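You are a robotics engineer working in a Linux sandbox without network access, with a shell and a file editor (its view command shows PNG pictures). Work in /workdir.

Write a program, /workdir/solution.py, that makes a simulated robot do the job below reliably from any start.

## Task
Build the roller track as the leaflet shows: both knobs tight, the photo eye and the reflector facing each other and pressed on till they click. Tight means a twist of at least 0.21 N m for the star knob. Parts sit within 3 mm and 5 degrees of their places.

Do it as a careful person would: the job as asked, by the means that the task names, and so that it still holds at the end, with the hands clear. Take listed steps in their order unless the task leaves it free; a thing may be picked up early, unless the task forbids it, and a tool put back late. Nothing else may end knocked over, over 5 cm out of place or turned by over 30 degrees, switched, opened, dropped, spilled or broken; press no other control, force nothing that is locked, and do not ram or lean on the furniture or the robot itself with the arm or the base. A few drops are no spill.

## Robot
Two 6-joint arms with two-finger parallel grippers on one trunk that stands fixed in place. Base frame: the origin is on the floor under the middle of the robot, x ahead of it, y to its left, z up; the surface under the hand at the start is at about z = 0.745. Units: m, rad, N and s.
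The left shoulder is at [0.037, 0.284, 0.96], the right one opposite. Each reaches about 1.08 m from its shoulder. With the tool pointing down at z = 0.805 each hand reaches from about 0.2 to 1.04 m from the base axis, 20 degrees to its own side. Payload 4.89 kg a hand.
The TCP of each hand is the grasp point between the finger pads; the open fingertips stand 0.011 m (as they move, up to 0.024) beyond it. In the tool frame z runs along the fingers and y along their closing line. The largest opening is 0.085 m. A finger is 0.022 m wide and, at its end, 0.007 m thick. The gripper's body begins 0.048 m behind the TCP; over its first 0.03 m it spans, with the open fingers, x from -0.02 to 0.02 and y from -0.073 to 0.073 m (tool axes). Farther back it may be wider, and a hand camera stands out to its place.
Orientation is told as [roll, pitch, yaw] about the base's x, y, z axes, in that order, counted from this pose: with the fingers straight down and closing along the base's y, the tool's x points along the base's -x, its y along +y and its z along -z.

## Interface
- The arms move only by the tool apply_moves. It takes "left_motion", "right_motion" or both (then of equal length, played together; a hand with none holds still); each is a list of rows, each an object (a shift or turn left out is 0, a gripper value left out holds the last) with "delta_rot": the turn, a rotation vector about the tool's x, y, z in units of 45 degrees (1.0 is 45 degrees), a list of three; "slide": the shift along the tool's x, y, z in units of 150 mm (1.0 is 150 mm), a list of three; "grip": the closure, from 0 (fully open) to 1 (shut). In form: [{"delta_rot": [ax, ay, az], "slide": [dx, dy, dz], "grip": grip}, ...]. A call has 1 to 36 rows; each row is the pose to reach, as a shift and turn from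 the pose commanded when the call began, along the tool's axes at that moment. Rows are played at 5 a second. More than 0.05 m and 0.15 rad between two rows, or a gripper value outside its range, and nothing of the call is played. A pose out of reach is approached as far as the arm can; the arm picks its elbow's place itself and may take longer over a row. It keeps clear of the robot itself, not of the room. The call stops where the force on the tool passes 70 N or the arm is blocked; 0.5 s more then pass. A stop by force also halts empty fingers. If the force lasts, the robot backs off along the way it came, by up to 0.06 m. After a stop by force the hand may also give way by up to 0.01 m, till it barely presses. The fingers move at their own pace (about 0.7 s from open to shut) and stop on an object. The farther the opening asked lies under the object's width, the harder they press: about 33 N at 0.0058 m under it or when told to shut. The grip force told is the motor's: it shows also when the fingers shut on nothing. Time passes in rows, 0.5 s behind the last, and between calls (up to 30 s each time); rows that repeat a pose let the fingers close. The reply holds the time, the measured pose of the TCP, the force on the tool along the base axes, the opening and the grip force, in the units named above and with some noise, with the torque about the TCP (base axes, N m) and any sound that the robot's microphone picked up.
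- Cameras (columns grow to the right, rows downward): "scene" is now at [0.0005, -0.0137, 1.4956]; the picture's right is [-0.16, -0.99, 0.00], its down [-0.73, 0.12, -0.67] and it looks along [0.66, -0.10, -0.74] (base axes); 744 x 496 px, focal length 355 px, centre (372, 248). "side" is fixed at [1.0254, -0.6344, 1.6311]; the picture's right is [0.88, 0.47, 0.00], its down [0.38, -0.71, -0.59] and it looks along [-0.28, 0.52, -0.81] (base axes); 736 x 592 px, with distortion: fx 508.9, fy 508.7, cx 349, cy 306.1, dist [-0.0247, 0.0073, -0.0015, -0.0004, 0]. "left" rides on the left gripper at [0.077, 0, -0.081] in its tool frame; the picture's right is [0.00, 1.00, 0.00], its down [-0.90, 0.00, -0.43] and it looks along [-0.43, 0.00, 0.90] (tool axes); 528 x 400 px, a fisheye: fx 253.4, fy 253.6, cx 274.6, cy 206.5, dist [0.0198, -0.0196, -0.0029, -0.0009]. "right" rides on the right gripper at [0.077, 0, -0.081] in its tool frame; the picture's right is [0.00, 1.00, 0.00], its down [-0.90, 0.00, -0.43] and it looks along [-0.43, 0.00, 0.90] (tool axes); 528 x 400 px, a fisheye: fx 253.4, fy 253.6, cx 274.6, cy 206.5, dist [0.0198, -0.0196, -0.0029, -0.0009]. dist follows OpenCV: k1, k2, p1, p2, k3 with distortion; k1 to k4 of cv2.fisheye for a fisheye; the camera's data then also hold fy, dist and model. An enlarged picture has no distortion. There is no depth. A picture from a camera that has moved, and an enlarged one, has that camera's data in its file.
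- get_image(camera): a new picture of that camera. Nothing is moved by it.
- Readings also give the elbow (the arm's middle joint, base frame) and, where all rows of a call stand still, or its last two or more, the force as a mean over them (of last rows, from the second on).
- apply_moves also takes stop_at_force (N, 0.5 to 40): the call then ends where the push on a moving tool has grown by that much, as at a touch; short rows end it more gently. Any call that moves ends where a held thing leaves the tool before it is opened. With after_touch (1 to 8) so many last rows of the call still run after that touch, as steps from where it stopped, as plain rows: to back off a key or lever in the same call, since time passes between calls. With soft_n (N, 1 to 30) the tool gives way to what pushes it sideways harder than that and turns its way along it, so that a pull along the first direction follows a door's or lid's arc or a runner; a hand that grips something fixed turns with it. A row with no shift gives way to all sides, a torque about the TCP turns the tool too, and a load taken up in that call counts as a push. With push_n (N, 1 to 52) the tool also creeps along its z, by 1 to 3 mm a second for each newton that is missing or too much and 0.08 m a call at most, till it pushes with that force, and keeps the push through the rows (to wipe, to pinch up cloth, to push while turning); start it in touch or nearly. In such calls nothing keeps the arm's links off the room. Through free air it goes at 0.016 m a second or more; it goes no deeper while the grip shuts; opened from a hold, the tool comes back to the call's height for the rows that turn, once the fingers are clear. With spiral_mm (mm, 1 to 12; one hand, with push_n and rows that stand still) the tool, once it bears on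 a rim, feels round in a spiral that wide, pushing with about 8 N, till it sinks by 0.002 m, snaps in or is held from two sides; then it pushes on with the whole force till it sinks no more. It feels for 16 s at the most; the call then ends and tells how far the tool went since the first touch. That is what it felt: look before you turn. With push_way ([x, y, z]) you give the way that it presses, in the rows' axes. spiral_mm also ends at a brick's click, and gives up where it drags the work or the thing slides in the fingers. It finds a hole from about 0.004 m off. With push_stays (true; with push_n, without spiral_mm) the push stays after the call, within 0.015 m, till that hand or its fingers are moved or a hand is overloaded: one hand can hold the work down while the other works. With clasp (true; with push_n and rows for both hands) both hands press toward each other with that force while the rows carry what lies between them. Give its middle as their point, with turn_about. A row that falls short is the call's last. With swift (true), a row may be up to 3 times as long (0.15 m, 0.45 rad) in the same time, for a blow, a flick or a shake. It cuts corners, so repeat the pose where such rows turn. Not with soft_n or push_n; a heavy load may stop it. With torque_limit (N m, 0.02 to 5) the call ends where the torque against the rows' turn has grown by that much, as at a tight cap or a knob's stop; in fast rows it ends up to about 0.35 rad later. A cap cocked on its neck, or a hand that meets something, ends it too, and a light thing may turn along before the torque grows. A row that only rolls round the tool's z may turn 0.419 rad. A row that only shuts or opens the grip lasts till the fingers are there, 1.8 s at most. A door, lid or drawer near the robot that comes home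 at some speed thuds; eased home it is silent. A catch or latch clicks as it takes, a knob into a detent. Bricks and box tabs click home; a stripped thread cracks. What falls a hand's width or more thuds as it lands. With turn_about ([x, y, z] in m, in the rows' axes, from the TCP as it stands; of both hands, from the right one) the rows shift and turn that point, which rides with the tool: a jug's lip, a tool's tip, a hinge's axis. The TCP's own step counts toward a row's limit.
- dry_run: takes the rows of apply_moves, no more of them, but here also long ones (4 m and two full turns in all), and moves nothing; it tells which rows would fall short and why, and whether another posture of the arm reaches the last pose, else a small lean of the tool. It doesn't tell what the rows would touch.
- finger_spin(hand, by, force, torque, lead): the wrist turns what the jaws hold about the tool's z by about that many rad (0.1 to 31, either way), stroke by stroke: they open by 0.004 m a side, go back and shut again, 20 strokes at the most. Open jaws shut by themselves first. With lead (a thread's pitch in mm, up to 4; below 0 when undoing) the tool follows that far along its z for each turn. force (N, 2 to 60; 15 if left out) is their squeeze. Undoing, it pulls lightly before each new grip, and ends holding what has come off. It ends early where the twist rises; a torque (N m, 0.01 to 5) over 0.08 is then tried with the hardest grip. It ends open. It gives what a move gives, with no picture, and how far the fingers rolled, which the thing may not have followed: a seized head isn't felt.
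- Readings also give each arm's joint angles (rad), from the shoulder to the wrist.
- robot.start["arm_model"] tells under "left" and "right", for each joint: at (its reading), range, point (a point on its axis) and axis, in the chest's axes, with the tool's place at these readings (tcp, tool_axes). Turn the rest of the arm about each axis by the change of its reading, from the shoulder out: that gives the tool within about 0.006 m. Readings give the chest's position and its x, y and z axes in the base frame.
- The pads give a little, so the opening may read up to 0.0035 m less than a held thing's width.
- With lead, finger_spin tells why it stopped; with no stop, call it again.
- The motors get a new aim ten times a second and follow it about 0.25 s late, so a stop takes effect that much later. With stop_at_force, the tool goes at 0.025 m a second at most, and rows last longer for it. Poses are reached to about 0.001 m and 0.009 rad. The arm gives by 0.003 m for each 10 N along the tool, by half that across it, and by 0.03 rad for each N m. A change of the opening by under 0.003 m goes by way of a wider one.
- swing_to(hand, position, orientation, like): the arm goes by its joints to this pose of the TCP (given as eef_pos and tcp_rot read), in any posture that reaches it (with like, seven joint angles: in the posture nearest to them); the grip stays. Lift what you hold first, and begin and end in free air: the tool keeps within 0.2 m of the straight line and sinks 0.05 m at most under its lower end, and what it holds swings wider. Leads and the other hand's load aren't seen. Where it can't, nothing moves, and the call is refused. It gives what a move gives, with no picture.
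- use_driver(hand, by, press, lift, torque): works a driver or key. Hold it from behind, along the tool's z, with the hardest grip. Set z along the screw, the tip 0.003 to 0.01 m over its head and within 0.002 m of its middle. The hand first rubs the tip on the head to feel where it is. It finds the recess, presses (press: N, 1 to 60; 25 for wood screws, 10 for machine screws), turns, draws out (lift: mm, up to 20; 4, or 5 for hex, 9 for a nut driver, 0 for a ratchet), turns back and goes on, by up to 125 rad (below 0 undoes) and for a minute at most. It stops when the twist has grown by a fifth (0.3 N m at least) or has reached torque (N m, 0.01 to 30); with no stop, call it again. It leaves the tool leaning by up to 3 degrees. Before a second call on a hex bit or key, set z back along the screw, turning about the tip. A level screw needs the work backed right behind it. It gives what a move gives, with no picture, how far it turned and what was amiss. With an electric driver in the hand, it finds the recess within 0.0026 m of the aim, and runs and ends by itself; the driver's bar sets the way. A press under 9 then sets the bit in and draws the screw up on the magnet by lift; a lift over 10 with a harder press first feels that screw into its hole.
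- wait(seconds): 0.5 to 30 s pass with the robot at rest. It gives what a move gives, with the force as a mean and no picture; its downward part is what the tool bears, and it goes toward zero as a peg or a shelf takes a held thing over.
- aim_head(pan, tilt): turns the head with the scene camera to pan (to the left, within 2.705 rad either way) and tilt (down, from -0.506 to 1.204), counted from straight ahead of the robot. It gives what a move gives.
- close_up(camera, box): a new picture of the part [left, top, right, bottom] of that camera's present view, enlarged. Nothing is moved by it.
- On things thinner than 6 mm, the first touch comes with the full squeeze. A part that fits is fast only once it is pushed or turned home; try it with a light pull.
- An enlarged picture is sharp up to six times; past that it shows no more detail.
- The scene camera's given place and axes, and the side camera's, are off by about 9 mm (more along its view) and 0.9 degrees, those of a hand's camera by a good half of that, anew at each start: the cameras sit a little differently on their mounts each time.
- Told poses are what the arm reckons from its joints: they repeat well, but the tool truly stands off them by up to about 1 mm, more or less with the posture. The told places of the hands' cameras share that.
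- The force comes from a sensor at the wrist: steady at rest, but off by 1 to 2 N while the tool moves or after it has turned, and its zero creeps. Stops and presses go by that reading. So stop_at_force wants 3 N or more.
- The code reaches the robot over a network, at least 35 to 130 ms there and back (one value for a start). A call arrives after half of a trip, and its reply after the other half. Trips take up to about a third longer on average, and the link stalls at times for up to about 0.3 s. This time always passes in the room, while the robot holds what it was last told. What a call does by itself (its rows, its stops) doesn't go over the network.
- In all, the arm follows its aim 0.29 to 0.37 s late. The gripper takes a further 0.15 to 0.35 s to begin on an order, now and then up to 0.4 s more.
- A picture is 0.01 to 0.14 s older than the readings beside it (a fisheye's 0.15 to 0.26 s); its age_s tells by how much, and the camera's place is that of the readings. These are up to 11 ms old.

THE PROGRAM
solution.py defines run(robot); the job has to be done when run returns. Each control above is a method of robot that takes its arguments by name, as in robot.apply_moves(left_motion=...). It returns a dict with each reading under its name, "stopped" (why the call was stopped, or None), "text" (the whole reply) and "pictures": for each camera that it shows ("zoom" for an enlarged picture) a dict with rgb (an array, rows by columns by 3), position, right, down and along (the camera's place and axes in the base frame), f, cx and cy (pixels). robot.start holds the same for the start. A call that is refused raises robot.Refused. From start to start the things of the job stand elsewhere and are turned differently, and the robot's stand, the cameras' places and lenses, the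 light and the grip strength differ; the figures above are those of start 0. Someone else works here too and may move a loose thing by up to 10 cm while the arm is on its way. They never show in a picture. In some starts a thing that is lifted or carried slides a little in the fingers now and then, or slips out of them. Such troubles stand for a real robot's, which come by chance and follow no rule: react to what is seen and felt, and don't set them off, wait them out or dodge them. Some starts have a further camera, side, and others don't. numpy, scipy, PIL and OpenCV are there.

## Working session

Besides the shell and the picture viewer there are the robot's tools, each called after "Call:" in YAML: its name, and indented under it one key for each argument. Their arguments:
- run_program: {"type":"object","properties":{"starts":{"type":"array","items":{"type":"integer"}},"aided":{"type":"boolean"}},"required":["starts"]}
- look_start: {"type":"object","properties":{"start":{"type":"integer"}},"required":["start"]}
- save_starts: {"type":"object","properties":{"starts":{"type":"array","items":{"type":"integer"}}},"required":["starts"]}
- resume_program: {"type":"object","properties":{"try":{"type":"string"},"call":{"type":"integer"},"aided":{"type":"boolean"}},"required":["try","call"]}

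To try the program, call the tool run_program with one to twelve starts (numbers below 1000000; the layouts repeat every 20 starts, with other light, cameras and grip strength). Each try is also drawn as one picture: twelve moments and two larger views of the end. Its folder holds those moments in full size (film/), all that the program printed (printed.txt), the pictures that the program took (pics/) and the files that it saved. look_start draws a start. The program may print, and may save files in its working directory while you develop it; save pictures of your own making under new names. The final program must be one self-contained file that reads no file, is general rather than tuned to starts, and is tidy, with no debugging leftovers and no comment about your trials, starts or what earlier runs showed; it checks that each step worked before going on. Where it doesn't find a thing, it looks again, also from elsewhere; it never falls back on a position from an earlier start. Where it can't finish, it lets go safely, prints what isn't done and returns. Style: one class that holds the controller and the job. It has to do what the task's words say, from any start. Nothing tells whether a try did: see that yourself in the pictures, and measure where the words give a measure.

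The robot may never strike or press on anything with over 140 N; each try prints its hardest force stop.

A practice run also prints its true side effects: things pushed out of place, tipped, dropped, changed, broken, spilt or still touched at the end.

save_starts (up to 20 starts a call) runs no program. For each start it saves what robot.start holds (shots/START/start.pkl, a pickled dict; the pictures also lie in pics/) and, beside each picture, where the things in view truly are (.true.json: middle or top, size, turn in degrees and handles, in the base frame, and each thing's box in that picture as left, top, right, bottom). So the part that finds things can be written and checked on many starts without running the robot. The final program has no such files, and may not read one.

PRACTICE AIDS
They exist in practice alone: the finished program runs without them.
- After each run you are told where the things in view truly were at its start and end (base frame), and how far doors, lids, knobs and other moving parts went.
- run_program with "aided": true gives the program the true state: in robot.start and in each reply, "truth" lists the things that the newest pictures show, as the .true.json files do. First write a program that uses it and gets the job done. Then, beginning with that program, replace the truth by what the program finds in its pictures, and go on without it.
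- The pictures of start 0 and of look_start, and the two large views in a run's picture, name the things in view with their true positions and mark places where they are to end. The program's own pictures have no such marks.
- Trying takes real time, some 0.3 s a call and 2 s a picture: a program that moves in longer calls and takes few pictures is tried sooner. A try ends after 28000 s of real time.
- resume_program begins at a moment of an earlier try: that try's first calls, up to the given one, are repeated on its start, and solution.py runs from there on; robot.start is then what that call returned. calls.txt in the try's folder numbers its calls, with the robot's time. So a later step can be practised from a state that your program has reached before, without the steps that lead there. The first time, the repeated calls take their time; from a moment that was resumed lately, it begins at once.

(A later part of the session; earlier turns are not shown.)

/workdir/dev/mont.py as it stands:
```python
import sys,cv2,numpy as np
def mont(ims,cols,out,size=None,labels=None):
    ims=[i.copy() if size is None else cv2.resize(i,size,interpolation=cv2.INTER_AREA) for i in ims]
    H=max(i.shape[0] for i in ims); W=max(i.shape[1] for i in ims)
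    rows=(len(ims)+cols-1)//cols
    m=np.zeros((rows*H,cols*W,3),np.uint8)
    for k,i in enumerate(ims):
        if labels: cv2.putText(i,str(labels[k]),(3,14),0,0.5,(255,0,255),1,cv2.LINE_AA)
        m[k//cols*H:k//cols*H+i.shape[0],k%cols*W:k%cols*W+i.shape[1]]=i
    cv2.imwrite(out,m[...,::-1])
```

View /tmp/a.png

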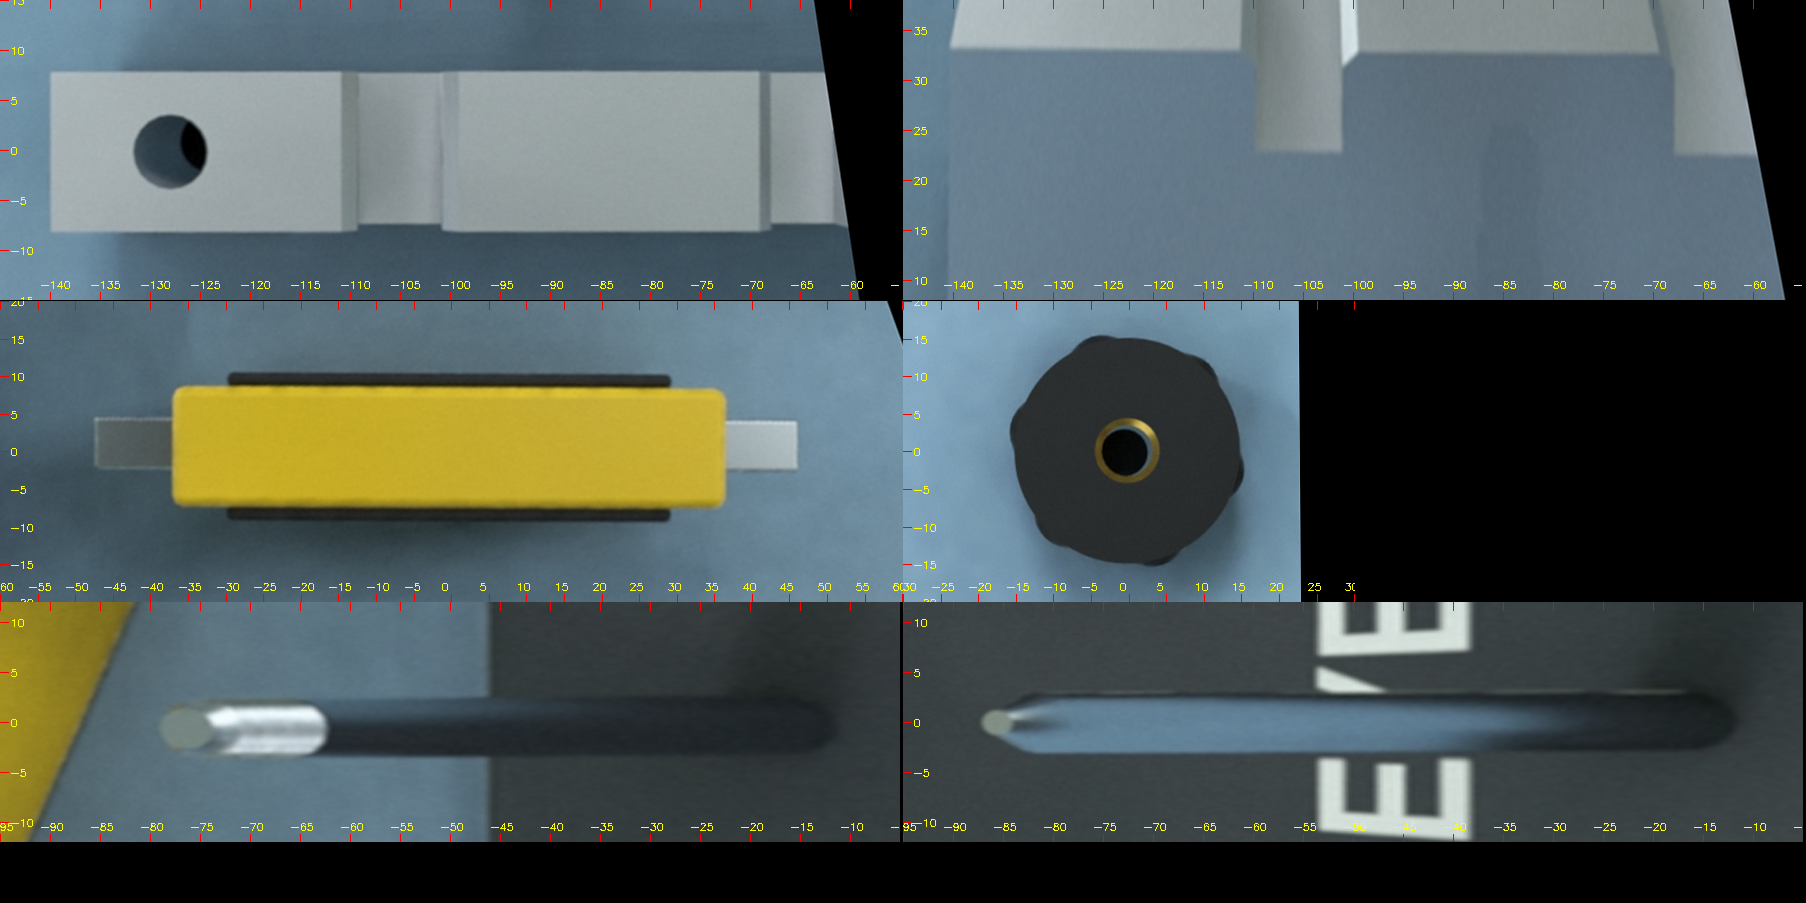

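```bash
cd /workdir
cat > dev/collect.py <<'EOF'
import numpy as np, cv2, pickle
from types import SimpleNamespace as NS
from scipy.spatial.transform import Rotation as Rot
TABLE=0.745
def pose(p=(0,0,0),r=(0,0,0)):
    T=np.eye(4); T[:3,:3]=Rot.from_rotvec(r).as_matrix(); T[:3,3]=p; return T
DOWN=np.diag([-1.,1,-1,1])
def down(p,yaw): return pose(p,(0,0,yaw))@DOWN
a=0.4445
MOUNT=np.eye(4); MOUNT[:3,:3]=np.array([[0,1,0],[-np.cos(a),0,-np.sin(a)],[-np.sin(a),0,np.cos(a)]]).T; MOUNT[:3,3]=[0.077,0,-0.081]
SIDE={'left':1,'right':-1}
class C:
    def __init__(s,robot):
        s.r=robot; s.last=robot.start; s.log=[]; s.f=open('dev.txt','w')
        s.cmd={h:s.tool(h) for h in SIDE}
    def say(s,*a): print(*a,file=s.f,flush=True)
    def tool(s,h):
        T=pose(s.last[h+'_eef_pos']); T[:3,:3]=Rot.from_euler('xyz',s.last[h+'_tcp_rot']).as_matrix(); return T@DOWN
    def arm(s,h,T):
        w=T[:3,3]-0.242*T[:3,2]-[0.06,0.42*SIDE[h],0.96]
        az=np.arctan2(w[1],w[0])+SIDE[h]*np.arcsin(min(1,0.134/np.hypot(*w[:2])))
        n=np.array([-np.sin(az),np.cos(az),0]); out=np.cross(T[:3,2],n); out/=np.linalg.norm(out)
        e=w-0.1*out; e-=n*(e@n)
        return np.linalg.norm(e),az,np.arctan2(-out@T[:3,1],-out@T[:3,0])
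    def move(s,h,G,grip=None):
        A=s.cmd[h]; _,a0,r0=s.arm(h,A); st,a1,r1=s.arm(h,G); turn=a1+r1-a0-r0
        rest=Rot.from_matrix(Rot.from_rotvec([0,0,-turn]).as_matrix()@G[:3,:3]@A[:3,:3].T).as_rotvec()
        n=int(max(1,np.ceil(np.linalg.norm(G[:3,3]-A[:3,3])/0.045),np.ceil((abs(turn)+np.linalg.norm(rest))/0.14)))
        way=[pose(A[:3,3]+(G[:3,3]-A[:3,3])*k/n,(0,0,turn*k/n))@pose(r=rest*k/n)@pose(r=Rot.from_matrix(A[:3,:3]).as_rotvec()) for k in range(1,n+1)]
        for i in range(0,n,20):
            rows=[]
            for W in way[i:i+20]:
                D=np.linalg.inv(s.cmd[h])@W
                rows.append({'slide':(D[:3,3]/.15).tolist(),'delta_rot':(Rot.from_matrix(D[:3,:3]).as_rotvec()/(np.pi/4)).tolist()})
                if grip is not None: rows[-1]['grip']=grip
            s.last=s.r.apply_moves(**{h+'_motion':rows+rows[-1:]}); s.cmd[h]=W
            E=np.linalg.inv(W)@s.tool(h); e=np.linalg.norm(E[:3,3]),Rot.from_matrix(E[:3,:3]).magnitude()
            if e[0]>0.003 or e[1]>0.03 or s.last['stopped']:
                s.say('SHORT',h,np.round(W[:3,3],3),np.round(e,3),np.round(s.arm(h,W),3),s.last[h+'_joint angles'],s.last['stopped']); s.cmd[h]=s.tool(h); return False
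        return True
    def zoom(s,h,box,tag):
        r=s.r.close_up(camera=h,box=box); r['truth']=None; s.log.append((tag,h,box,r,s.last))
    def park(s,h):
        s.move(h,down([0.40,0.78*SIDE[h],1.15],0.6*SIDE[h]),grip=0.5)
def run(robot):
    c=C(robot); T=robot.start['truth']
    bed=[t for t in T if t['name']=='track bed'][0]; b=np.array(bed['centre'][:2]); by=np.radians(bed['yaw'])
    c.park('left')
    for h in ('right','left'):
        sd=SIDE[h]
        for x,y in ((.47,.12),(.77,.13),(.82,.44),(.47,.44)):
            c.move(h,down([x,y*sd,1.1],0),grip=0); c.zoom(h,[125,2,425,260],'survey')
        for dx,dy,z,yaw in ((0,.1,1.02,0),(0,-.1,1.02,0),(0,0,.95,1.5),(0,0,.95,-1.5)):
            c.move(h,down([b[0]+dx+.03*np.cos(yaw),b[1]+dy+.03*np.sin(yaw),z],yaw)); c.zoom(h,[125,2,425,260],'cal')
        for t in T:
            p=np.array(t['centre'])
            if (p[1]>0)!=(sd>0) or t['name'] in('track bed',) or 'lens' in t['name']: continue
            big=t['size'][0]>.2 or t['size'][1]>.2
            yaw=0; G=down([p[0]+.04,p[1],.95 if big else .89],yaw)
            while c.arm(h,G)[0]>0.80: G[0,3]-=0.01
            up=c.cmd[h].copy(); up[2,3]=max(up[2,3],.89)
            if not 0.2<c.arm(h,G)[0] or G[0,3]>bed['centre'][0]+.36: continue
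            if c.move(h,G): c.zoom(h,[135,2,415,270] if big else [185,40,365,220],t['name'])
        up=c.cmd[h].copy(); up[:3,3]=[.5,.3*sd,1.1]; c.move(h,up)
        c.park(h)
    if False: pass
    pickle.dump((T,c.log),open('log.pkl','wb'))
EOF
cp dev/collect.py solution.py
```

```text
(no output)
```

Call:
run_program:
  starts: [1,2]
  aided: true

```text
start 1: the program ran to its end; ended at 99 s after 67 calls; force stops 0; side effects: none; picture: runs/007_start1/film.png
truly, at the start (base frame, m): track bed middle [0.494, -0.109, 0.788], turned 9.0 degrees; side frame middle [0.69, -0.458, 0.762], turned 165.0 degrees; guide rail middle [0.619, -0.299, 0.754], turned 0.0 degrees; side frame middle [0.668, -0.247, 0.762], turned 0.0 degrees; guide rail middle [0.662, -0.369, 0.754], turned -6.0 degrees; conveyor roller middle [0.628, 0.061, 0.757], turned 37.0 degrees; conveyor roller middle [0.553, 0.451, 0.757], turned 71.0 degrees; conveyor roller middle [0.454, 0.1, 0.757], turned 53.0 degrees; conveyor roller middle [0.441, 0.166, 0.757], turned -81.0 degrees; conveyor roller middle [0.813, 0.168, 0.76], turned 9.0 degrees; end stop middle [0.771, -0.058, 0.771], turned -147.0 degrees; star knob middle [0.799, 0.075, 0.753], turned 160.0 degrees; star knob middle [0.738, 0.076, 0.753], turned -42.0 degrees; photo eye middle [0.535, 0.164, 0.76], turned -31.0 degrees; reflector middle [0.957, 0.275, 0.76], turned 127.0 degrees; roller cradle middle [0.686, 0.258, 0.755], turned -90.0 degrees
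truly, at the end (base frame, m): track bed middle [0.494, -0.109, 0.788], turned 9.0 degrees; side frame middle [0.69, -0.458, 0.762], turned 165.0 degrees; guide rail middle [0.619, -0.299, 0.754], turned 0.0 degrees; side frame middle [0.668, -0.247, 0.762], turned 0.0 degrees; guide rail middle [0.662, -0.369, 0.754], turned -6.0 degrees; conveyor roller middle [0.628, 0.061, 0.757], turned 37.0 degrees; conveyor roller middle [0.553, 0.451, 0.757], turned 71.0 degrees; conveyor roller middle [0.454, 0.1, 0.757], turned 53.0 degrees; conveyor roller middle [0.441, 0.166, 0.757], turned -81.0 degrees; conveyor roller middle [0.813, 0.168, 0.76], turned 9.0 degrees; end stop middle [0.771, -0.058, 0.771], turned -147.0 degrees; star knob middle [0.799, 0.075, 0.753], turned 160.0 degrees; star knob middle [0.738, 0.076, 0.753], turned -42.0 degrees; photo eye middle [0.535, 0.164, 0.76], turned -31.0 degrees; reflector middle [0.957, 0.275, 0.76], turned 127.0 degrees; fuse box middle [0.561, -0.815, 0.748], turned -88.0 degrees

start 2: the program ran to its end; ended at 95 s after 65 calls; force stops 0; side effects: none; picture: runs/007_start2/film.png
truly, at the start (base frame, m): track bed middle [0.43, 0.034, 0.788], turned 7.0 degrees; side frame middle [0.58, -0.128, 0.762], turned 6.0 degrees; guide rail middle [0.556, -0.233, 0.754], turned 3.0 degrees; side frame middle [0.621, -0.187, 0.762], turned 1.0 degrees; guide rail middle [0.58, -0.383, 0.754], turned 170.0 degrees; conveyor roller middle [0.41, 0.186, 0.757], turned -177.0 degrees; conveyor roller middle [0.277, 0.412, 0.757], turned 153.0 degrees; conveyor roller middle [0.586, 0.308, 0.763], turned 0.0 degrees; conveyor roller middle [0.523, 0.459, 0.757], turned -101.0 degrees; conveyor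 roller middle [0.69, 0.308, 0.763], turned 0.0 degrees; end stop middle [0.627, 0.158, 0.771], turned -106.0 degrees; star knob middle [0.755, 0.331, 0.753], turned 17.0 degrees; star knob middle [0.65, 0.021, 0.753], turned -143.0 degrees; photo eye middle [0.638, -0.05, 0.76], turned -109.0 degrees; reflector middle [0.737, 0.152, 0.76], turned -28.0 degrees; red lens middle [0.568, 0.565, 0.761], turned -90.0 degrees
truly, at the end (base frame, m): track bed middle [0.43, 0.034, 0.788], turned 7.0 degrees; side frame middle [0.58, -0.128, 0.762], turned 6.0 degrees; guide rail middle [0.556, -0.233, 0.754], turned 3.0 degrees; side frame middle [0.621, -0.187, 0.762], turned 1.0 degrees; guide rail middle [0.58, -0.383, 0.754], turned 170.0 degrees; conveyor roller middle [0.41, 0.186, 0.757], turned -177.0 degrees; conveyor roller middle [0.277, 0.412, 0.757], turned 153.0 degrees; conveyor roller middle [0.586, 0.308, 0.763], turned 0.0 degrees; conveyor roller middle [0.523, 0.459, 0.757], turned -101.0 degrees; conveyor roller middle [0.69, 0.308, 0.763], turned 0.0 degrees; end stop middle [0.627, 0.158, 0.771], turned -106.0 degrees; star knob middle [0.755, 0.331, 0.753], turned 17.0 degrees; star knob middle [0.65, 0.021, 0.753], turned -143.0 degrees; photo eye middle [0.638, -0.05, 0.76], turned -109.0 degrees; reflector middle [0.737, 0.152, 0.76], turned -28.0 degrees; fuse box middle [0.461, -0.765, 0.748], turned -88.0 degrees
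```

```bash
cd /workdir; ls runs; cat runs/00[78]*/dev.txt; df -h . | tail -1; du -sh runs/007*
```

```text
002_start0
003_start0
004_start0
005_start0
006_start0
007_start1
007_start2
/dev/vda        252G  1.7G   80G   2% /
43M	runs/007_start1
40M	runs/007_start2
```

```bash
cd /workdir && cat > /tmp/v.py <<'EOF'
import sys; sys.path.insert(0,'dev')
from vis0 import *; from mont import mont
T,L=pickle.load(open('runs/007_start1/log.pkl','rb'))
ims=[l[3]['pictures']['zoom']['rgb'] for l in L]
mont(ims,8,'/tmp/a.png',size=(240,240),labels=[l[0] for l in L])
print([(l[3]['pictures']['zoom']['f'],l[3]['pictures']['zoom']['cy']) for l in L[:12:4]])
EOF
python3 /tmp/v.py
```

```text
[(283.8, 409.5), (283.8, 409.5), (313.3, 412.0)]
```

View /tmp/a.png

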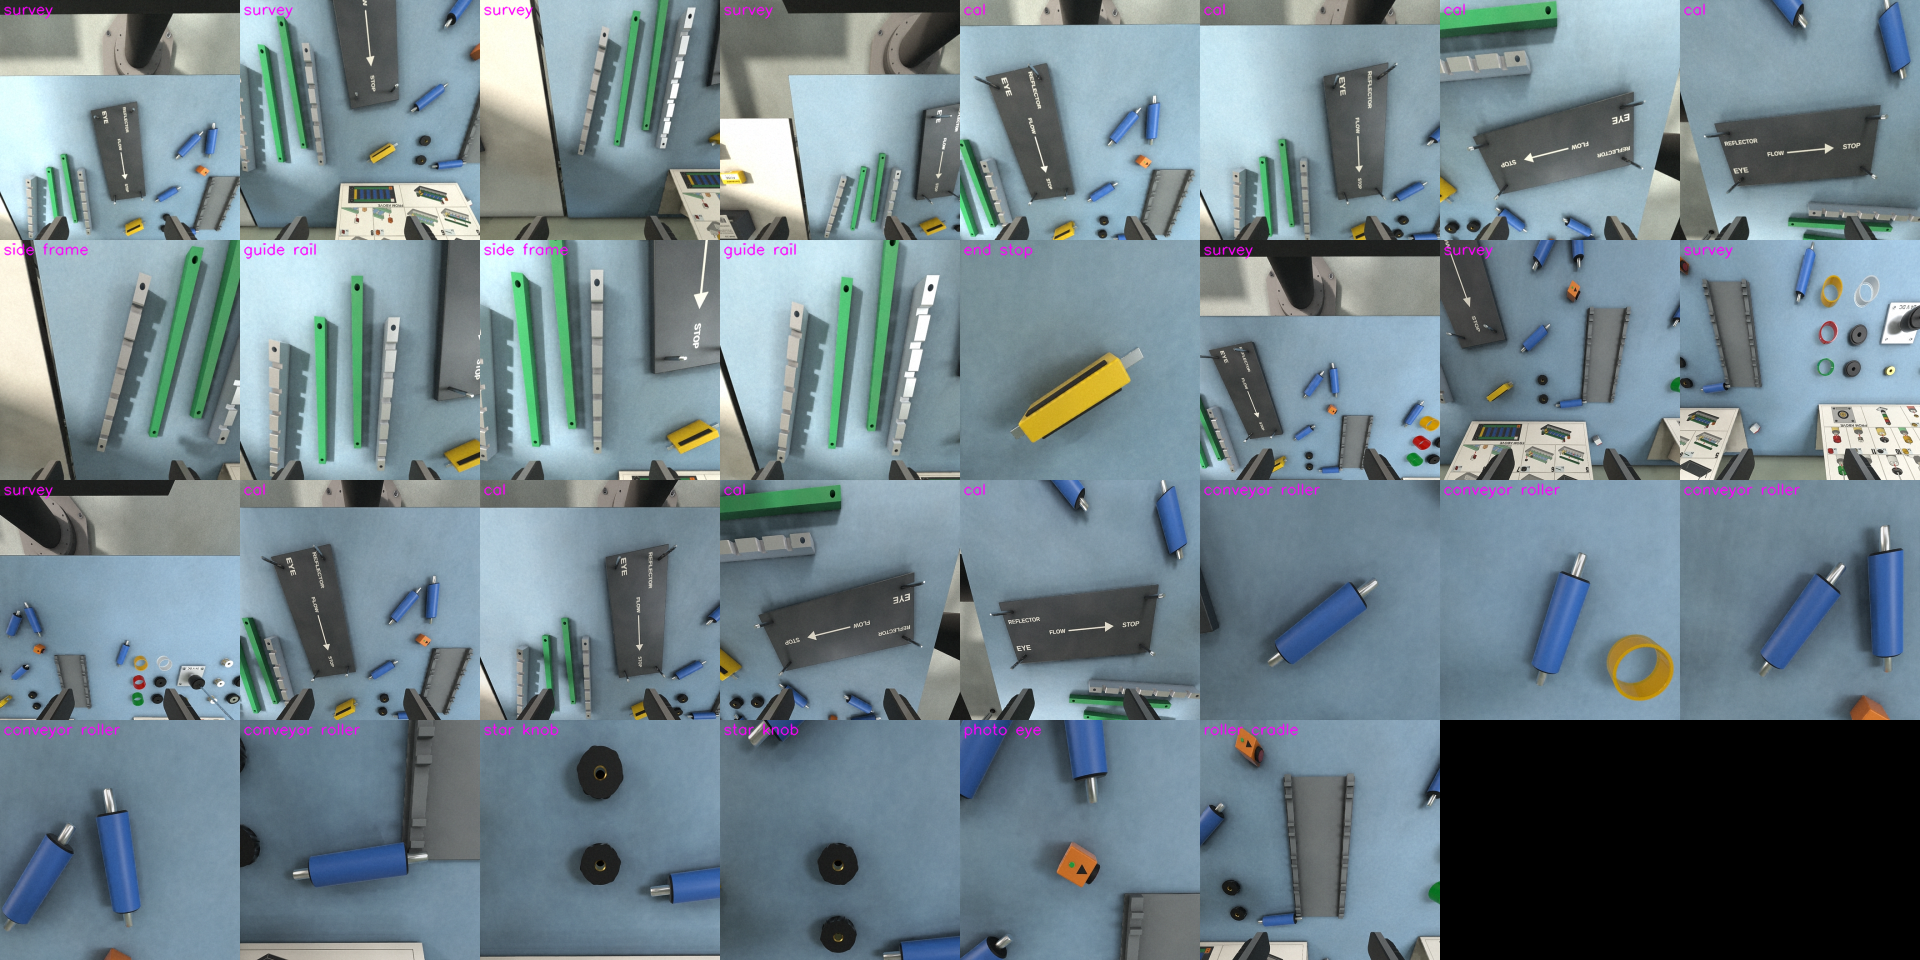

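```bash
cd /workdir && sed -i 's/((.47,.12),(.77,.13),(.82,.44),(.47,.44))/((.50,.12),(.77,.13),(.82,.44),(.50,.44))/' dev/collect.py && cp dev/collect.py solution.py
```

```text
(no output)
```

Call:
run_program:
  starts: [3,4,5,6,9,10,11,13,14,17]
  aided: true

```text
start 3: the program ran to its end; ended at 98 s after 67 calls; force stops 0; side effects: none; picture: runs/008_start3/film.png
truly, at the start (base frame, m): track bed middle [0.52, -0.006, 0.788], turned -89.0 degrees; side frame middle [0.582, -0.199, 0.762], turned 1.0 degrees; guide rail middle [0.551, -0.296, 0.754], turned -180.0 degrees; side frame middle [0.56, -0.239, 0.762], turned -2.0 degrees; guide rail middle [0.709, -0.437, 0.754], turned 135.0 degrees; conveyor roller middle [0.323, 0.138, 0.757], turned 113.0 degrees; conveyor roller middle [0.39, 0.303, 0.759], turned 68.0 degrees; conveyor roller middle [0.566, 0.287, 0.761], turned 59.0 degrees; conveyor roller middle [0.788, 0.276, 0.757], turned 80.0 degrees; conveyor roller middle [0.772, 0.376, 0.757], turned 119.0 degrees; end stop middle [0.651, 0.034, 0.771], turned 6.0 degrees; star knob middle [0.64, -0.087, 0.753], turned -58.0 degrees; star knob middle [0.707, 0.032, 0.753], turned 10.0 degrees; photo eye middle [0.656, 0.133, 0.76], turned 32.0 degrees; reflector middle [0.415, 0.126, 0.76], turned 118.0 degrees; green lens middle [0.651, 0.515, 0.761], turned -90.0 degrees
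truly, at the end (base frame, m): track bed middle [0.52, -0.006, 0.788], turned -89.0 degrees; side frame middle [0.582, -0.199, 0.762], turned 1.0 degrees; guide rail middle [0.551, -0.296, 0.754], turned -180.0 degrees; side frame middle [0.56, -0.239, 0.762], turned -2.0 degrees; guide rail middle [0.709, -0.437, 0.754], turned 135.0 degrees; conveyor roller middle [0.323, 0.138, 0.757], turned 113.0 degrees; conveyor roller middle [0.39, 0.303, 0.759], turned 68.0 degrees; conveyor roller middle [0.566, 0.287, 0.761], turned 59.0 degrees; conveyor roller middle [0.788, 0.276, 0.757], turned 80.0 degrees; conveyor roller middle [0.772, 0.376, 0.757], turned 119.0 degrees; end stop middle [0.651, 0.034, 0.771], turned 6.0 degrees; star knob middle [0.64, -0.087, 0.753], turned -58.0 degrees; star knob middle [0.707, 0.032, 0.753], turned 10.0 degrees; photo eye middle [0.656, 0.133, 0.76], turned 32.0 degrees; reflector middle [0.415, 0.126, 0.76], turned 118.0 degrees; fuse box middle [0.461, -0.815, 0.748], turned -88.0 degrees

start 4: the program ran to its end; ended at 97 s after 69 calls; force stops 0; side effects: none; picture: runs/008_start4/film.png
truly, at the start (base frame, m): track bed middle [0.607, -0.04, 0.788], turned -92.0 degrees; side frame middle [0.707, -0.242, 0.762], turned 0.0 degrees; guide rail middle [0.707, -0.328, 0.754], turned -4.0 degrees; side frame middle [0.749, -0.278, 0.762], turned -2.0 degrees; guide rail middle [0.625, -0.387, 0.754], turned 2.0 degrees; conveyor roller middle [0.578, 0.35, 0.757], turned 12.0 degrees; conveyor roller middle [0.359, 0.027, 0.757], turned -120.0 degrees; conveyor roller middle [0.74, 0.061, 0.757], turned -160.0 degrees; conveyor roller middle [0.741, 0.198, 0.763], turned 0.0 degrees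; conveyor roller middle [0.819, 0.215, 0.76], turned 85.0 degrees; end stop middle [0.793, -0.062, 0.771], turned 98.0 degrees; star knob middle [0.76, -0.126, 0.753], turned 24.0 degrees; star knob middle [0.653, -0.48, 0.753], turned -99.0 degrees; photo eye middle [0.734, 0.297, 0.76], turned 18.0 degrees; reflector middle [0.464, 0.028, 0.76], turned -119.0 degrees; roller cradle middle [0.689, 0.198, 0.755], turned -90.0 degrees
truly, at the end (base frame, m): track bed middle [0.607, -0.04, 0.788], turned -92.0 degrees; side frame middle [0.707, -0.242, 0.762], turned 0.0 degrees; guide rail middle [0.707, -0.328, 0.754], turned -4.0 degrees; side frame middle [0.749, -0.278, 0.762], turned -2.0 degrees; guide rail middle [0.625, -0.387, 0.754], turned 2.0 degrees; conveyor roller middle [0.578, 0.35, 0.757], turned 12.0 degrees; conveyor roller middle [0.359, 0.027, 0.757], turned -120.0 degrees; conveyor roller middle [0.74, 0.061, 0.757], turned -160.0 degrees; conveyor roller middle [0.741, 0.198, 0.763], turned 0.0 degrees; conveyor roller middle [0.819, 0.215, 0.76], turned 85.0 degrees; end stop middle [0.793, -0.062, 0.771], turned 98.0 degrees; star knob middle [0.76, -0.126, 0.753], turned 24.0 degrees; star knob middle [0.653, -0.48, 0.753], turned -99.0 degrees; photo eye middle [0.734, 0.297, 0.76], turned 18.0 degrees; reflector middle [0.464, 0.028, 0.76], turned -119.0 degrees; fuse box middle [0.561, -0.865, 0.748], turned -88.0 degrees

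start 5: the program ran to its end; ended at 95 s after 69 calls; force stops 0; side effects: none; picture: runs/008_start5/film.png
truly, at the start (base frame, m): track bed middle [0.64, 0.041, 0.788], turned 89.0 degrees; side frame middle [0.701, -0.135, 0.762], turned 0.0 degrees; guide rail middle [0.603, -0.167, 0.754], turned 180.0 degrees; side frame middle [0.709, -0.273, 0.762], turned 160.0 degrees; guide rail middle [0.706, -0.394, 0.754], turned -4.0 degrees; conveyor roller middle [0.546, 0.311, 0.757], turned -2.0 degrees; conveyor roller middle [0.421, 0.14, 0.757], turned -144.0 degrees; conveyor roller middle [0.447, 0.326, 0.757], turned 161.0 degrees; conveyor roller middle [0.867, 0.406, 0.757], turned 99.0 degrees; conveyor roller middle [0.652, 0.232, 0.757], turned -94.0 degrees; end stop middle [0.766, 0.178, 0.771], turned 21.0 degrees; star knob middle [0.842, 0.218, 0.753], turned -84.0 degrees; star knob middle [0.795, 0.069, 0.753], turned -139.0 degrees; photo eye middle [0.82, -0.088, 0.76], turned 29.0 degrees; reflector middle [0.812, 0.0, 0.76], turned -172.0 degrees; roller cradle middle [0.686, 0.308, 0.755], turned -90.0 degrees
truly, at the end (base frame, m): track bed middle [0.64, 0.041, 0.788], turned 89.0 degrees; side frame middle [0.701, -0.135, 0.762], turned 0.0 degrees; guide rail middle [0.603, -0.167, 0.754], turned 180.0 degrees; side frame middle [0.709, -0.273, 0.762], turned 160.0 degrees; guide rail middle [0.706, -0.394, 0.754], turned -4.0 degrees; conveyor roller middle [0.546, 0.311, 0.757], turned -2.0 degrees; conveyor roller middle [0.421, 0.14, 0.757], turned -144.0 degrees; conveyor roller middle [0.447, 0.326, 0.757], turned 161.0 degrees; conveyor roller middle [0.867, 0.406, 0.757], turned 99.0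 degrees; conveyor roller middle [0.652, 0.232, 0.757], turned -94.0 degrees; end stop middle [0.766, 0.178, 0.771], turned 21.0 degrees; star knob middle [0.842, 0.218, 0.753], turned -84.0 degrees; star knob middle [0.795, 0.069, 0.753], turned -139.0 degrees; photo eye middle [0.82, -0.088, 0.76], turned 29.0 degrees; reflector middle [0.812, 0.0, 0.76], turned -172.0 degrees; fuse box middle [0.561, -0.765, 0.748], turned -88.0 degrees

start 6: the program ran to its end; ended at 95 s after 69 calls; force stops 0; side effects: none; picture: runs/008_start6/film.png
truly, at the start (base frame, m): track bed middle [0.536, 0.061, 0.788], turned 81.0 degrees; side frame middle [0.598, -0.152, 0.762], turned 1.0 degrees; guide rail middle [0.694, -0.258, 0.754], turned 0.0 degrees; side frame middle [0.585, -0.201, 0.762], turned -2.0 degrees; guide rail middle [0.655, -0.367, 0.754], turned 171.0 degrees; conveyor roller middle [0.318, 0.264, 0.757], turned -154.0 degrees; conveyor roller middle [0.739, 0.392, 0.757], turned 115.0 degrees; conveyor roller middle [0.586, 0.308, 0.763], turned 0.0 degrees; conveyor roller middle [0.638, 0.308, 0.763], turned 0.0 degrees; conveyor roller middle [0.725, 0.277, 0.757], turned 180.0 degrees; end stop middle [0.708, 0.062, 0.771], turned 44.0 degrees; star knob middle [0.726, -0.03, 0.753], turned 53.0 degrees; star knob middle [0.688, -0.102, 0.753], turned 158.0 degrees; photo eye middle [0.39, 0.207, 0.76], turned -153.0 degrees; reflector middle [0.671, 0.208, 0.76], turned 15.0 degrees; roller cradle middle [0.586, 0.308, 0.755], turned -90.0 degrees
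truly, at the end (base frame, m): track bed middle [0.536, 0.061, 0.788], turned 81.0 degrees; side frame middle [0.598, -0.152, 0.762], turned 1.0 degrees; guide rail middle [0.694, -0.258, 0.754], turned 0.0 degrees; side frame middle [0.585, -0.201, 0.762], turned -2.0 degrees; guide rail middle [0.655, -0.367, 0.754], turned 171.0 degrees; conveyor roller middle [0.318, 0.264, 0.757], turned -154.0 degrees; conveyor roller middle [0.739, 0.392, 0.757], turned 115.0 degrees; conveyor roller middle [0.586, 0.308, 0.763], turned 0.0 degrees; conveyor roller middle [0.638, 0.308, 0.763], turned 0.0 degrees; conveyor roller middle [0.725, 0.277, 0.757], turned 180.0 degrees; end stop middle [0.708, 0.062, 0.771], turned 44.0 degrees; star knob middle [0.726, -0.03, 0.753], turned 53.0 degrees; star knob middle [0.688, -0.102, 0.753], turned 158.0 degrees; photo eye middle [0.39, 0.207, 0.76], turned -153.0 degrees; reflector middle [0.671, 0.208, 0.76], turned 15.0 degrees; fuse box middle [0.461, -0.765, 0.748], turned -88.0 degrees

start 9: the program ran to its end; ended at 89 s after 65 calls; force stops 0; side effects: none; picture: runs/008_start9/film.png
truly, at the start (base frame, m): track bed middle [0.464, -0.042, 0.788], turned 49.0 degrees; side frame middle [0.643, -0.245, 0.762], turned 177.0 degrees; guide rail middle [0.631, -0.356, 0.754], turned 0.0 degrees; side frame middle [0.607, -0.296, 0.762], turned -1.0 degrees; guide rail middle [0.634, -0.433, 0.754], turned 164.0 degrees; conveyor roller middle [0.406, 0.192, 0.757], turned 176.0 degrees; conveyor roller middle [0.584, 0.208, 0.763], turned 0.0 degrees; conveyor roller middle [0.832, 0.256, 0.757], turned -64.0 degrees; conveyor roller middle [0.851, 0.304, 0.757], turned -45.0 degrees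; conveyor roller middle [0.687, 0.211, 0.761], turned -82.0 degrees; end stop middle [0.773, 0.062, 0.771], turned -177.0 degrees; star knob middle [0.706, 0.094, 0.753], turned 54.0 degrees; star knob middle [0.677, -0.117, 0.753], turned 34.0 degrees; photo eye middle [0.661, 0.335, 0.76], turned 67.0 degrees; reflector middle [0.661, -0.02, 0.76], turned 62.0 degrees; roller cradle middle [0.636, 0.208, 0.755], turned -90.0 degrees
truly, at the end (base frame, m): track bed middle [0.464, -0.042, 0.788], turned 49.0 degrees; side frame middle [0.643, -0.245, 0.762], turned 177.0 degrees; guide rail middle [0.631, -0.356, 0.754], turned 0.0 degrees; side frame middle [0.607, -0.296, 0.762], turned -1.0 degrees; guide rail middle [0.634, -0.433, 0.754], turned 164.0 degrees; conveyor roller middle [0.406, 0.192, 0.757], turned 176.0 degrees; conveyor roller middle [0.584, 0.208, 0.763], turned 0.0 degrees; conveyor roller middle [0.832, 0.256, 0.757], turned -64.0 degrees; conveyor roller middle [0.851, 0.304, 0.757], turned -45.0 degrees; conveyor roller middle [0.687, 0.211, 0.761], turned -82.0 degrees; end stop middle [0.773, 0.062, 0.771], turned -177.0 degrees; star knob middle [0.706, 0.094, 0.753], turned 54.0 degrees; star knob middle [0.677, -0.117, 0.753], turned 34.0 degrees; photo eye middle [0.661, 0.335, 0.76], turned 67.0 degrees; reflector middle [0.661, -0.02, 0.76], turned 62.0 degrees; fuse box middle [0.511, -0.865, 0.748], turned -88.0 degrees

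start 10: the program ran to its end; ended at 99 s after 67 calls; force stops 0; side effects: none; picture: runs/008_start10/film.png
truly, at the start (base frame, m): track bed middle [0.411, -0.104, 0.788], turned -7.0 degrees; side frame middle [0.6, -0.231, 0.762], turned 3.0 degrees; guide rail middle [0.497, -0.366, 0.754], turned -2.0 degrees; side frame middle [0.584, -0.299, 0.762], turned -178.0 degrees; guide rail middle [0.64, -0.441, 0.754], turned 15.0 degrees; conveyor roller middle [0.495, 0.078, 0.757], turned -120.0 degrees; conveyor roller middle [0.534, 0.208, 0.763], turned 0.0 degrees; conveyor roller middle [0.371, 0.221, 0.757], turned 6.0 degrees; conveyor roller middle [0.64, 0.231, 0.761], turned -102.0 degrees; conveyor roller middle [0.631, 0.339, 0.757], turned -42.0 degrees; end stop middle [0.744, 0.152, 0.771], turned -5.0 degrees; star knob middle [0.667, -0.012, 0.753], turned 61.0 degrees; star knob middle [0.679, -0.157, 0.753], turned -136.0 degrees; photo eye middle [0.33, 0.065, 0.76], turned 175.0 degrees; reflector middle [0.594, 0.03, 0.76], turned 54.0 degrees; roller cradle middle [0.586, 0.208, 0.755], turned -90.0 degrees
truly, at the end (base frame, m): track bed middle [0.411, -0.104, 0.788], turned -7.0 degrees; side frame middle [0.6, -0.231, 0.762], turned 3.0 degrees; guide rail middle [0.497, -0.366, 0.754], turned -2.0 degrees; side frame middle [0.584, -0.299, 0.762], turned -178.0 degrees; guide rail middle [0.64, -0.441, 0.754], turned 15.0 degrees; conveyor roller middle [0.495, 0.078, 0.757], turned -120.0 degrees; conveyor roller middle [0.534, 0.208, 0.763], turned 0.0 degrees; conveyor roller middle [0.371, 0.221, 0.757], turned 6.0 degrees; conveyor roller middle [0.64, 0.231, 0.761], turned -102.0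 degrees; conveyor roller middle [0.631, 0.339, 0.757], turned -42.0 degrees; end stop middle [0.744, 0.152, 0.771], turned -5.0 degrees; star knob middle [0.667, -0.012, 0.753], turned 61.0 degrees; star knob middle [0.679, -0.157, 0.753], turned -136.0 degrees; photo eye middle [0.33, 0.065, 0.76], turned 175.0 degrees; reflector middle [0.594, 0.03, 0.76], turned 54.0 degrees; fuse box middle [0.461, -0.865, 0.748], turned -88.0 degrees

start 11: the program ran to its end; ended at 92 s after 67 calls; force stops 0; side effects: none; picture: runs/008_start11/film.png
truly, at the start (base frame, m): track bed middle [0.536, -0.085, 0.788], turned -90.0 degrees; side frame middle [0.574, -0.295, 0.762], turned -5.0 degrees; guide rail middle [0.505, -0.387, 0.754], turned 0.0 degrees; side frame middle [0.601, -0.337, 0.762], turned 0.0 degrees; guide rail middle [0.622, -0.456, 0.754], turned 177.0 degrees; conveyor roller middle [0.322, 0.021, 0.757], turned -125.0 degrees; conveyor roller middle [0.456, 0.059, 0.757], turned 157.0 degrees; conveyor roller middle [0.599, 0.202, 0.763], turned -5.0 degrees; conveyor roller middle [0.651, 0.197, 0.763], turned -5.0 degrees; conveyor roller middle [0.734, 0.196, 0.76], turned 122.0 degrees; end stop middle [0.688, -0.042, 0.771], turned 72.0 degrees; star knob middle [0.388, -0.078, 0.753], turned 160.0 degrees; star knob middle [0.668, 0.059, 0.753], turned -123.0 degrees; photo eye middle [0.729, 0.033, 0.76], turned 97.0 degrees; reflector middle [0.665, -0.142, 0.76], turned -50.0 degrees; green lens middle [0.651, 0.415, 0.761], turned -90.0 degrees
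truly, at the end (base frame, m): track bed middle [0.536, -0.085, 0.788], turned -90.0 degrees; side frame middle [0.574, -0.295, 0.762], turned -5.0 degrees; guide rail middle [0.505, -0.387, 0.754], turned 0.0 degrees; side frame middle [0.601, -0.337, 0.762], turned 0.0 degrees; guide rail middle [0.622, -0.456, 0.754], turned 177.0 degrees; conveyor roller middle [0.322, 0.021, 0.757], turned -125.0 degrees; conveyor roller middle [0.456, 0.059, 0.757], turned 157.0 degrees; conveyor roller middle [0.599, 0.202, 0.763], turned -5.0 degrees; conveyor roller middle [0.651, 0.197, 0.763], turned -5.0 degrees; conveyor roller middle [0.734, 0.196, 0.76], turned 122.0 degrees; end stop middle [0.688, -0.042, 0.771], turned 72.0 degrees; star knob middle [0.388, -0.078, 0.753], turned 160.0 degrees; star knob middle [0.668, 0.059, 0.753], turned -123.0 degrees; photo eye middle [0.729, 0.033, 0.76], turned 97.0 degrees; reflector middle [0.665, -0.142, 0.76], turned -50.0 degrees; fuse box middle [0.461, -0.915, 0.748], turned -88.0 degrees

start 13: the program ran to its end; ended at 98 s after 69 calls; force stops 0; side effects: none; picture: runs/008_start13/film.png
truly, at the start (base frame, m): track bed middle [0.703, 0.052, 0.788], turned -91.0 degrees; side frame middle [0.634, -0.14, 0.762], turned -175.0 degrees; guide rail middle [0.756, -0.235, 0.754], turned 2.0 degrees; side frame middle [0.767, -0.193, 0.762], turned 2.0 degrees; guide rail middle [0.782, -0.319, 0.754], turned -15.0 degrees; conveyor roller middle [0.485, 0.341, 0.757], turned -131.0 degrees; conveyor roller middle [0.666, 0.399, 0.76], turned 163.0 degrees; conveyor roller middle [0.508, 0.293, 0.757], turned -97.0 degrees; conveyor roller middle [0.788, 0.308, 0.763], turned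 0.0 degrees; conveyor roller middle [0.873, 0.131, 0.757], turned -4.0 degrees; end stop middle [0.81, 0.042, 0.771], turned -4.0 degrees; star knob middle [0.549, 0.145, 0.753], turned 97.0 degrees; star knob middle [0.849, -0.055, 0.753], turned -95.0 degrees; photo eye middle [0.547, 0.093, 0.76], turned -171.0 degrees; reflector middle [0.799, 0.46, 0.76], turned -44.0 degrees; roller cradle middle [0.736, 0.308, 0.755], turned -90.0 degrees
truly, at the end (base frame, m): track bed middle [0.703, 0.052, 0.788], turned -91.0 degrees; side frame middle [0.634, -0.14, 0.762], turned -175.0 degrees; guide rail middle [0.756, -0.235, 0.754], turned 2.0 degrees; side frame middle [0.767, -0.193, 0.762], turned 2.0 degrees; guide rail middle [0.782, -0.319, 0.754], turned -15.0 degrees; conveyor roller middle [0.485, 0.341, 0.757], turned -131.0 degrees; conveyor roller middle [0.666, 0.399, 0.76], turned 163.0 degrees; conveyor roller middle [0.508, 0.293, 0.757], turned -97.0 degrees; conveyor roller middle [0.788, 0.308, 0.763], turned 0.0 degrees; conveyor roller middle [0.873, 0.131, 0.757], turned -4.0 degrees; end stop middle [0.81, 0.042, 0.771], turned -4.0 degrees; star knob middle [0.549, 0.145, 0.753], turned 97.0 degrees; star knob middle [0.849, -0.055, 0.753], turned -95.0 degrees; photo eye middle [0.547, 0.093, 0.76], turned -171.0 degrees; reflector middle [0.799, 0.46, 0.76], turned -44.0 degrees

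start 14: the program ran to its end; ended at 100 s after 69 calls; force stops 0; side effects: none; picture: runs/008_start14/film.png
truly, at the start (base frame, m): track bed middle [0.558, 0.112, 0.788], turned -95.0 degrees; side frame middle [0.615, -0.13, 0.762], turned 5.0 degrees; guide rail middle [0.601, -0.189, 0.754], turned 0.0 degrees; side frame middle [0.571, -0.353, 0.762], turned 180.0 degrees; guide rail middle [0.595, -0.234, 0.754], turned -179.0 degrees; conveyor roller middle [0.364, 0.315, 0.757], turned 8.0 degrees; conveyor roller middle [0.547, 0.351, 0.763], turned 0.0 degrees; conveyor roller middle [0.599, 0.351, 0.763], turned 0.0 degrees; conveyor roller middle [0.651, 0.351, 0.763], turned 0.0 degrees; conveyor roller middle [0.592, 0.431, 0.757], turned -118.0 degrees; end stop middle [0.736, 0.134, 0.771], turned 8.0 degrees; star knob middle [0.681, 0.077, 0.753], turned -8.0 degrees; star knob middle [0.701, -0.007, 0.753], turned 170.0 degrees; photo eye middle [0.835, 0.38, 0.76], turned -38.0 degrees; reflector middle [0.398, 0.099, 0.76], turned -92.0 degrees; roller cradle middle [0.599, 0.351, 0.755], turned -90.0 degrees
truly, at the end (base frame, m): track bed middle [0.558, 0.112, 0.788], turned -95.0 degrees; side frame middle [0.615, -0.13, 0.762], turned 5.0 degrees; guide rail middle [0.601, -0.189, 0.754], turned 0.0 degrees; side frame middle [0.571, -0.353, 0.762], turned 180.0 degrees; guide rail middle [0.595, -0.234, 0.754], turned -179.0 degrees; conveyor roller middle [0.364, 0.315, 0.757], turned 8.0 degrees; conveyor roller middle [0.547, 0.351, 0.763], turned 0.0 degrees; conveyor roller middle [0.599, 0.351, 0.763], turned 0.0 degrees; conveyor roller middle [0.651, 0.351, 0.763], turned 0.0 degrees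; conveyor roller middle [0.592, 0.431, 0.757], turned -118.0 degrees; end stop middle [0.736, 0.134, 0.771], turned 8.0 degrees; star knob middle [0.681, 0.077, 0.753], turned -8.0 degrees; star knob middle [0.701, -0.007, 0.753], turned 170.0 degrees; photo eye middle [0.835, 0.38, 0.76], turned -38.0 degrees; reflector middle [0.398, 0.099, 0.76], turned -92.0 degrees; bearing box middle [0.461, -0.82, 0.75], turned -88.0 degrees

start 17: the program ran to its end; ended at 97 s after 69 calls; force stops 0; side effects: none; picture: runs/008_start17/film.png
truly, at the start (base frame, m): track bed middle [0.411, -0.11, 0.788], turned -174.0 degrees; side frame middle [0.519, -0.263, 0.762], turned 4.0 degrees; guide rail middle [0.6, -0.364, 0.754], turned -178.0 degrees; side frame middle [0.684, -0.319, 0.762], turned 0.0 degrees; guide rail middle [0.508, -0.545, 0.754], turned 137.0 degrees; conveyor roller middle [0.414, 0.031, 0.757], turned 70.0 degrees; conveyor roller middle [0.419, 0.176, 0.757], turned -45.0 degrees; conveyor roller middle [0.697, 0.284, 0.757], turned 28.0 degrees; conveyor roller middle [0.319, 0.122, 0.757], turned -110.0 degrees; conveyor roller middle [0.652, 0.158, 0.761], turned -60.0 degrees; end stop middle [0.578, 0.054, 0.771], turned 70.0 degrees; star knob middle [0.708, -0.182, 0.753], turned 56.0 degrees; star knob middle [0.628, -0.155, 0.753], turned -52.0 degrees; photo eye middle [0.726, 0.038, 0.76], turned 109.0 degrees; reflector middle [0.723, -0.09, 0.76], turned -17.0 degrees; roller cradle middle [0.586, 0.158, 0.755], turned -90.0 degrees
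truly, at the end (base frame, m): track bed middle [0.411, -0.11, 0.788], turned -174.0 degrees; side frame middle [0.519, -0.263, 0.762], turned 4.0 degrees; guide rail middle [0.6, -0.364, 0.754], turned -178.0 degrees; side frame middle [0.684, -0.319, 0.762], turned 0.0 degrees; guide rail middle [0.508, -0.545, 0.754], turned 137.0 degrees; conveyor roller middle [0.414, 0.031, 0.757], turned 70.0 degrees; conveyor roller middle [0.419, 0.176, 0.757], turned -45.0 degrees; conveyor roller middle [0.697, 0.284, 0.757], turned 28.0 degrees; conveyor roller middle [0.319, 0.122, 0.757], turned -110.0 degrees; conveyor roller middle [0.652, 0.158, 0.761], turned -60.0 degrees; end stop middle [0.578, 0.054, 0.771], turned 70.0 degrees; star knob middle [0.708, -0.182, 0.753], turned 56.0 degrees; star knob middle [0.628, -0.155, 0.753], turned -52.0 degrees; photo eye middle [0.726, 0.038, 0.76], turned 109.0 degrees; reflector middle [0.723, -0.09, 0.76], turned -17.0 degrees; fuse box middle [0.461, -0.915, 0.748], turned -88.0 degrees
```

```bash
cd /workdir; cat runs/008*/dev.txt
```

```text
SHORT right [0.733 0.152 1.02 ] [0.013 0.01 ] [ 0.83   0.552 -0.552] [0.545, 1.148, 0.0, 0.093, 1.25, 1.571, 0.546] None
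SHORT right [ 0.4  -0.78  1.15] [0.003 0.006] [ 0.573 -1.088  0.488] [-1.082, -0.028, 0.0, 1.576, 1.548, 1.573, -0.487] None
```

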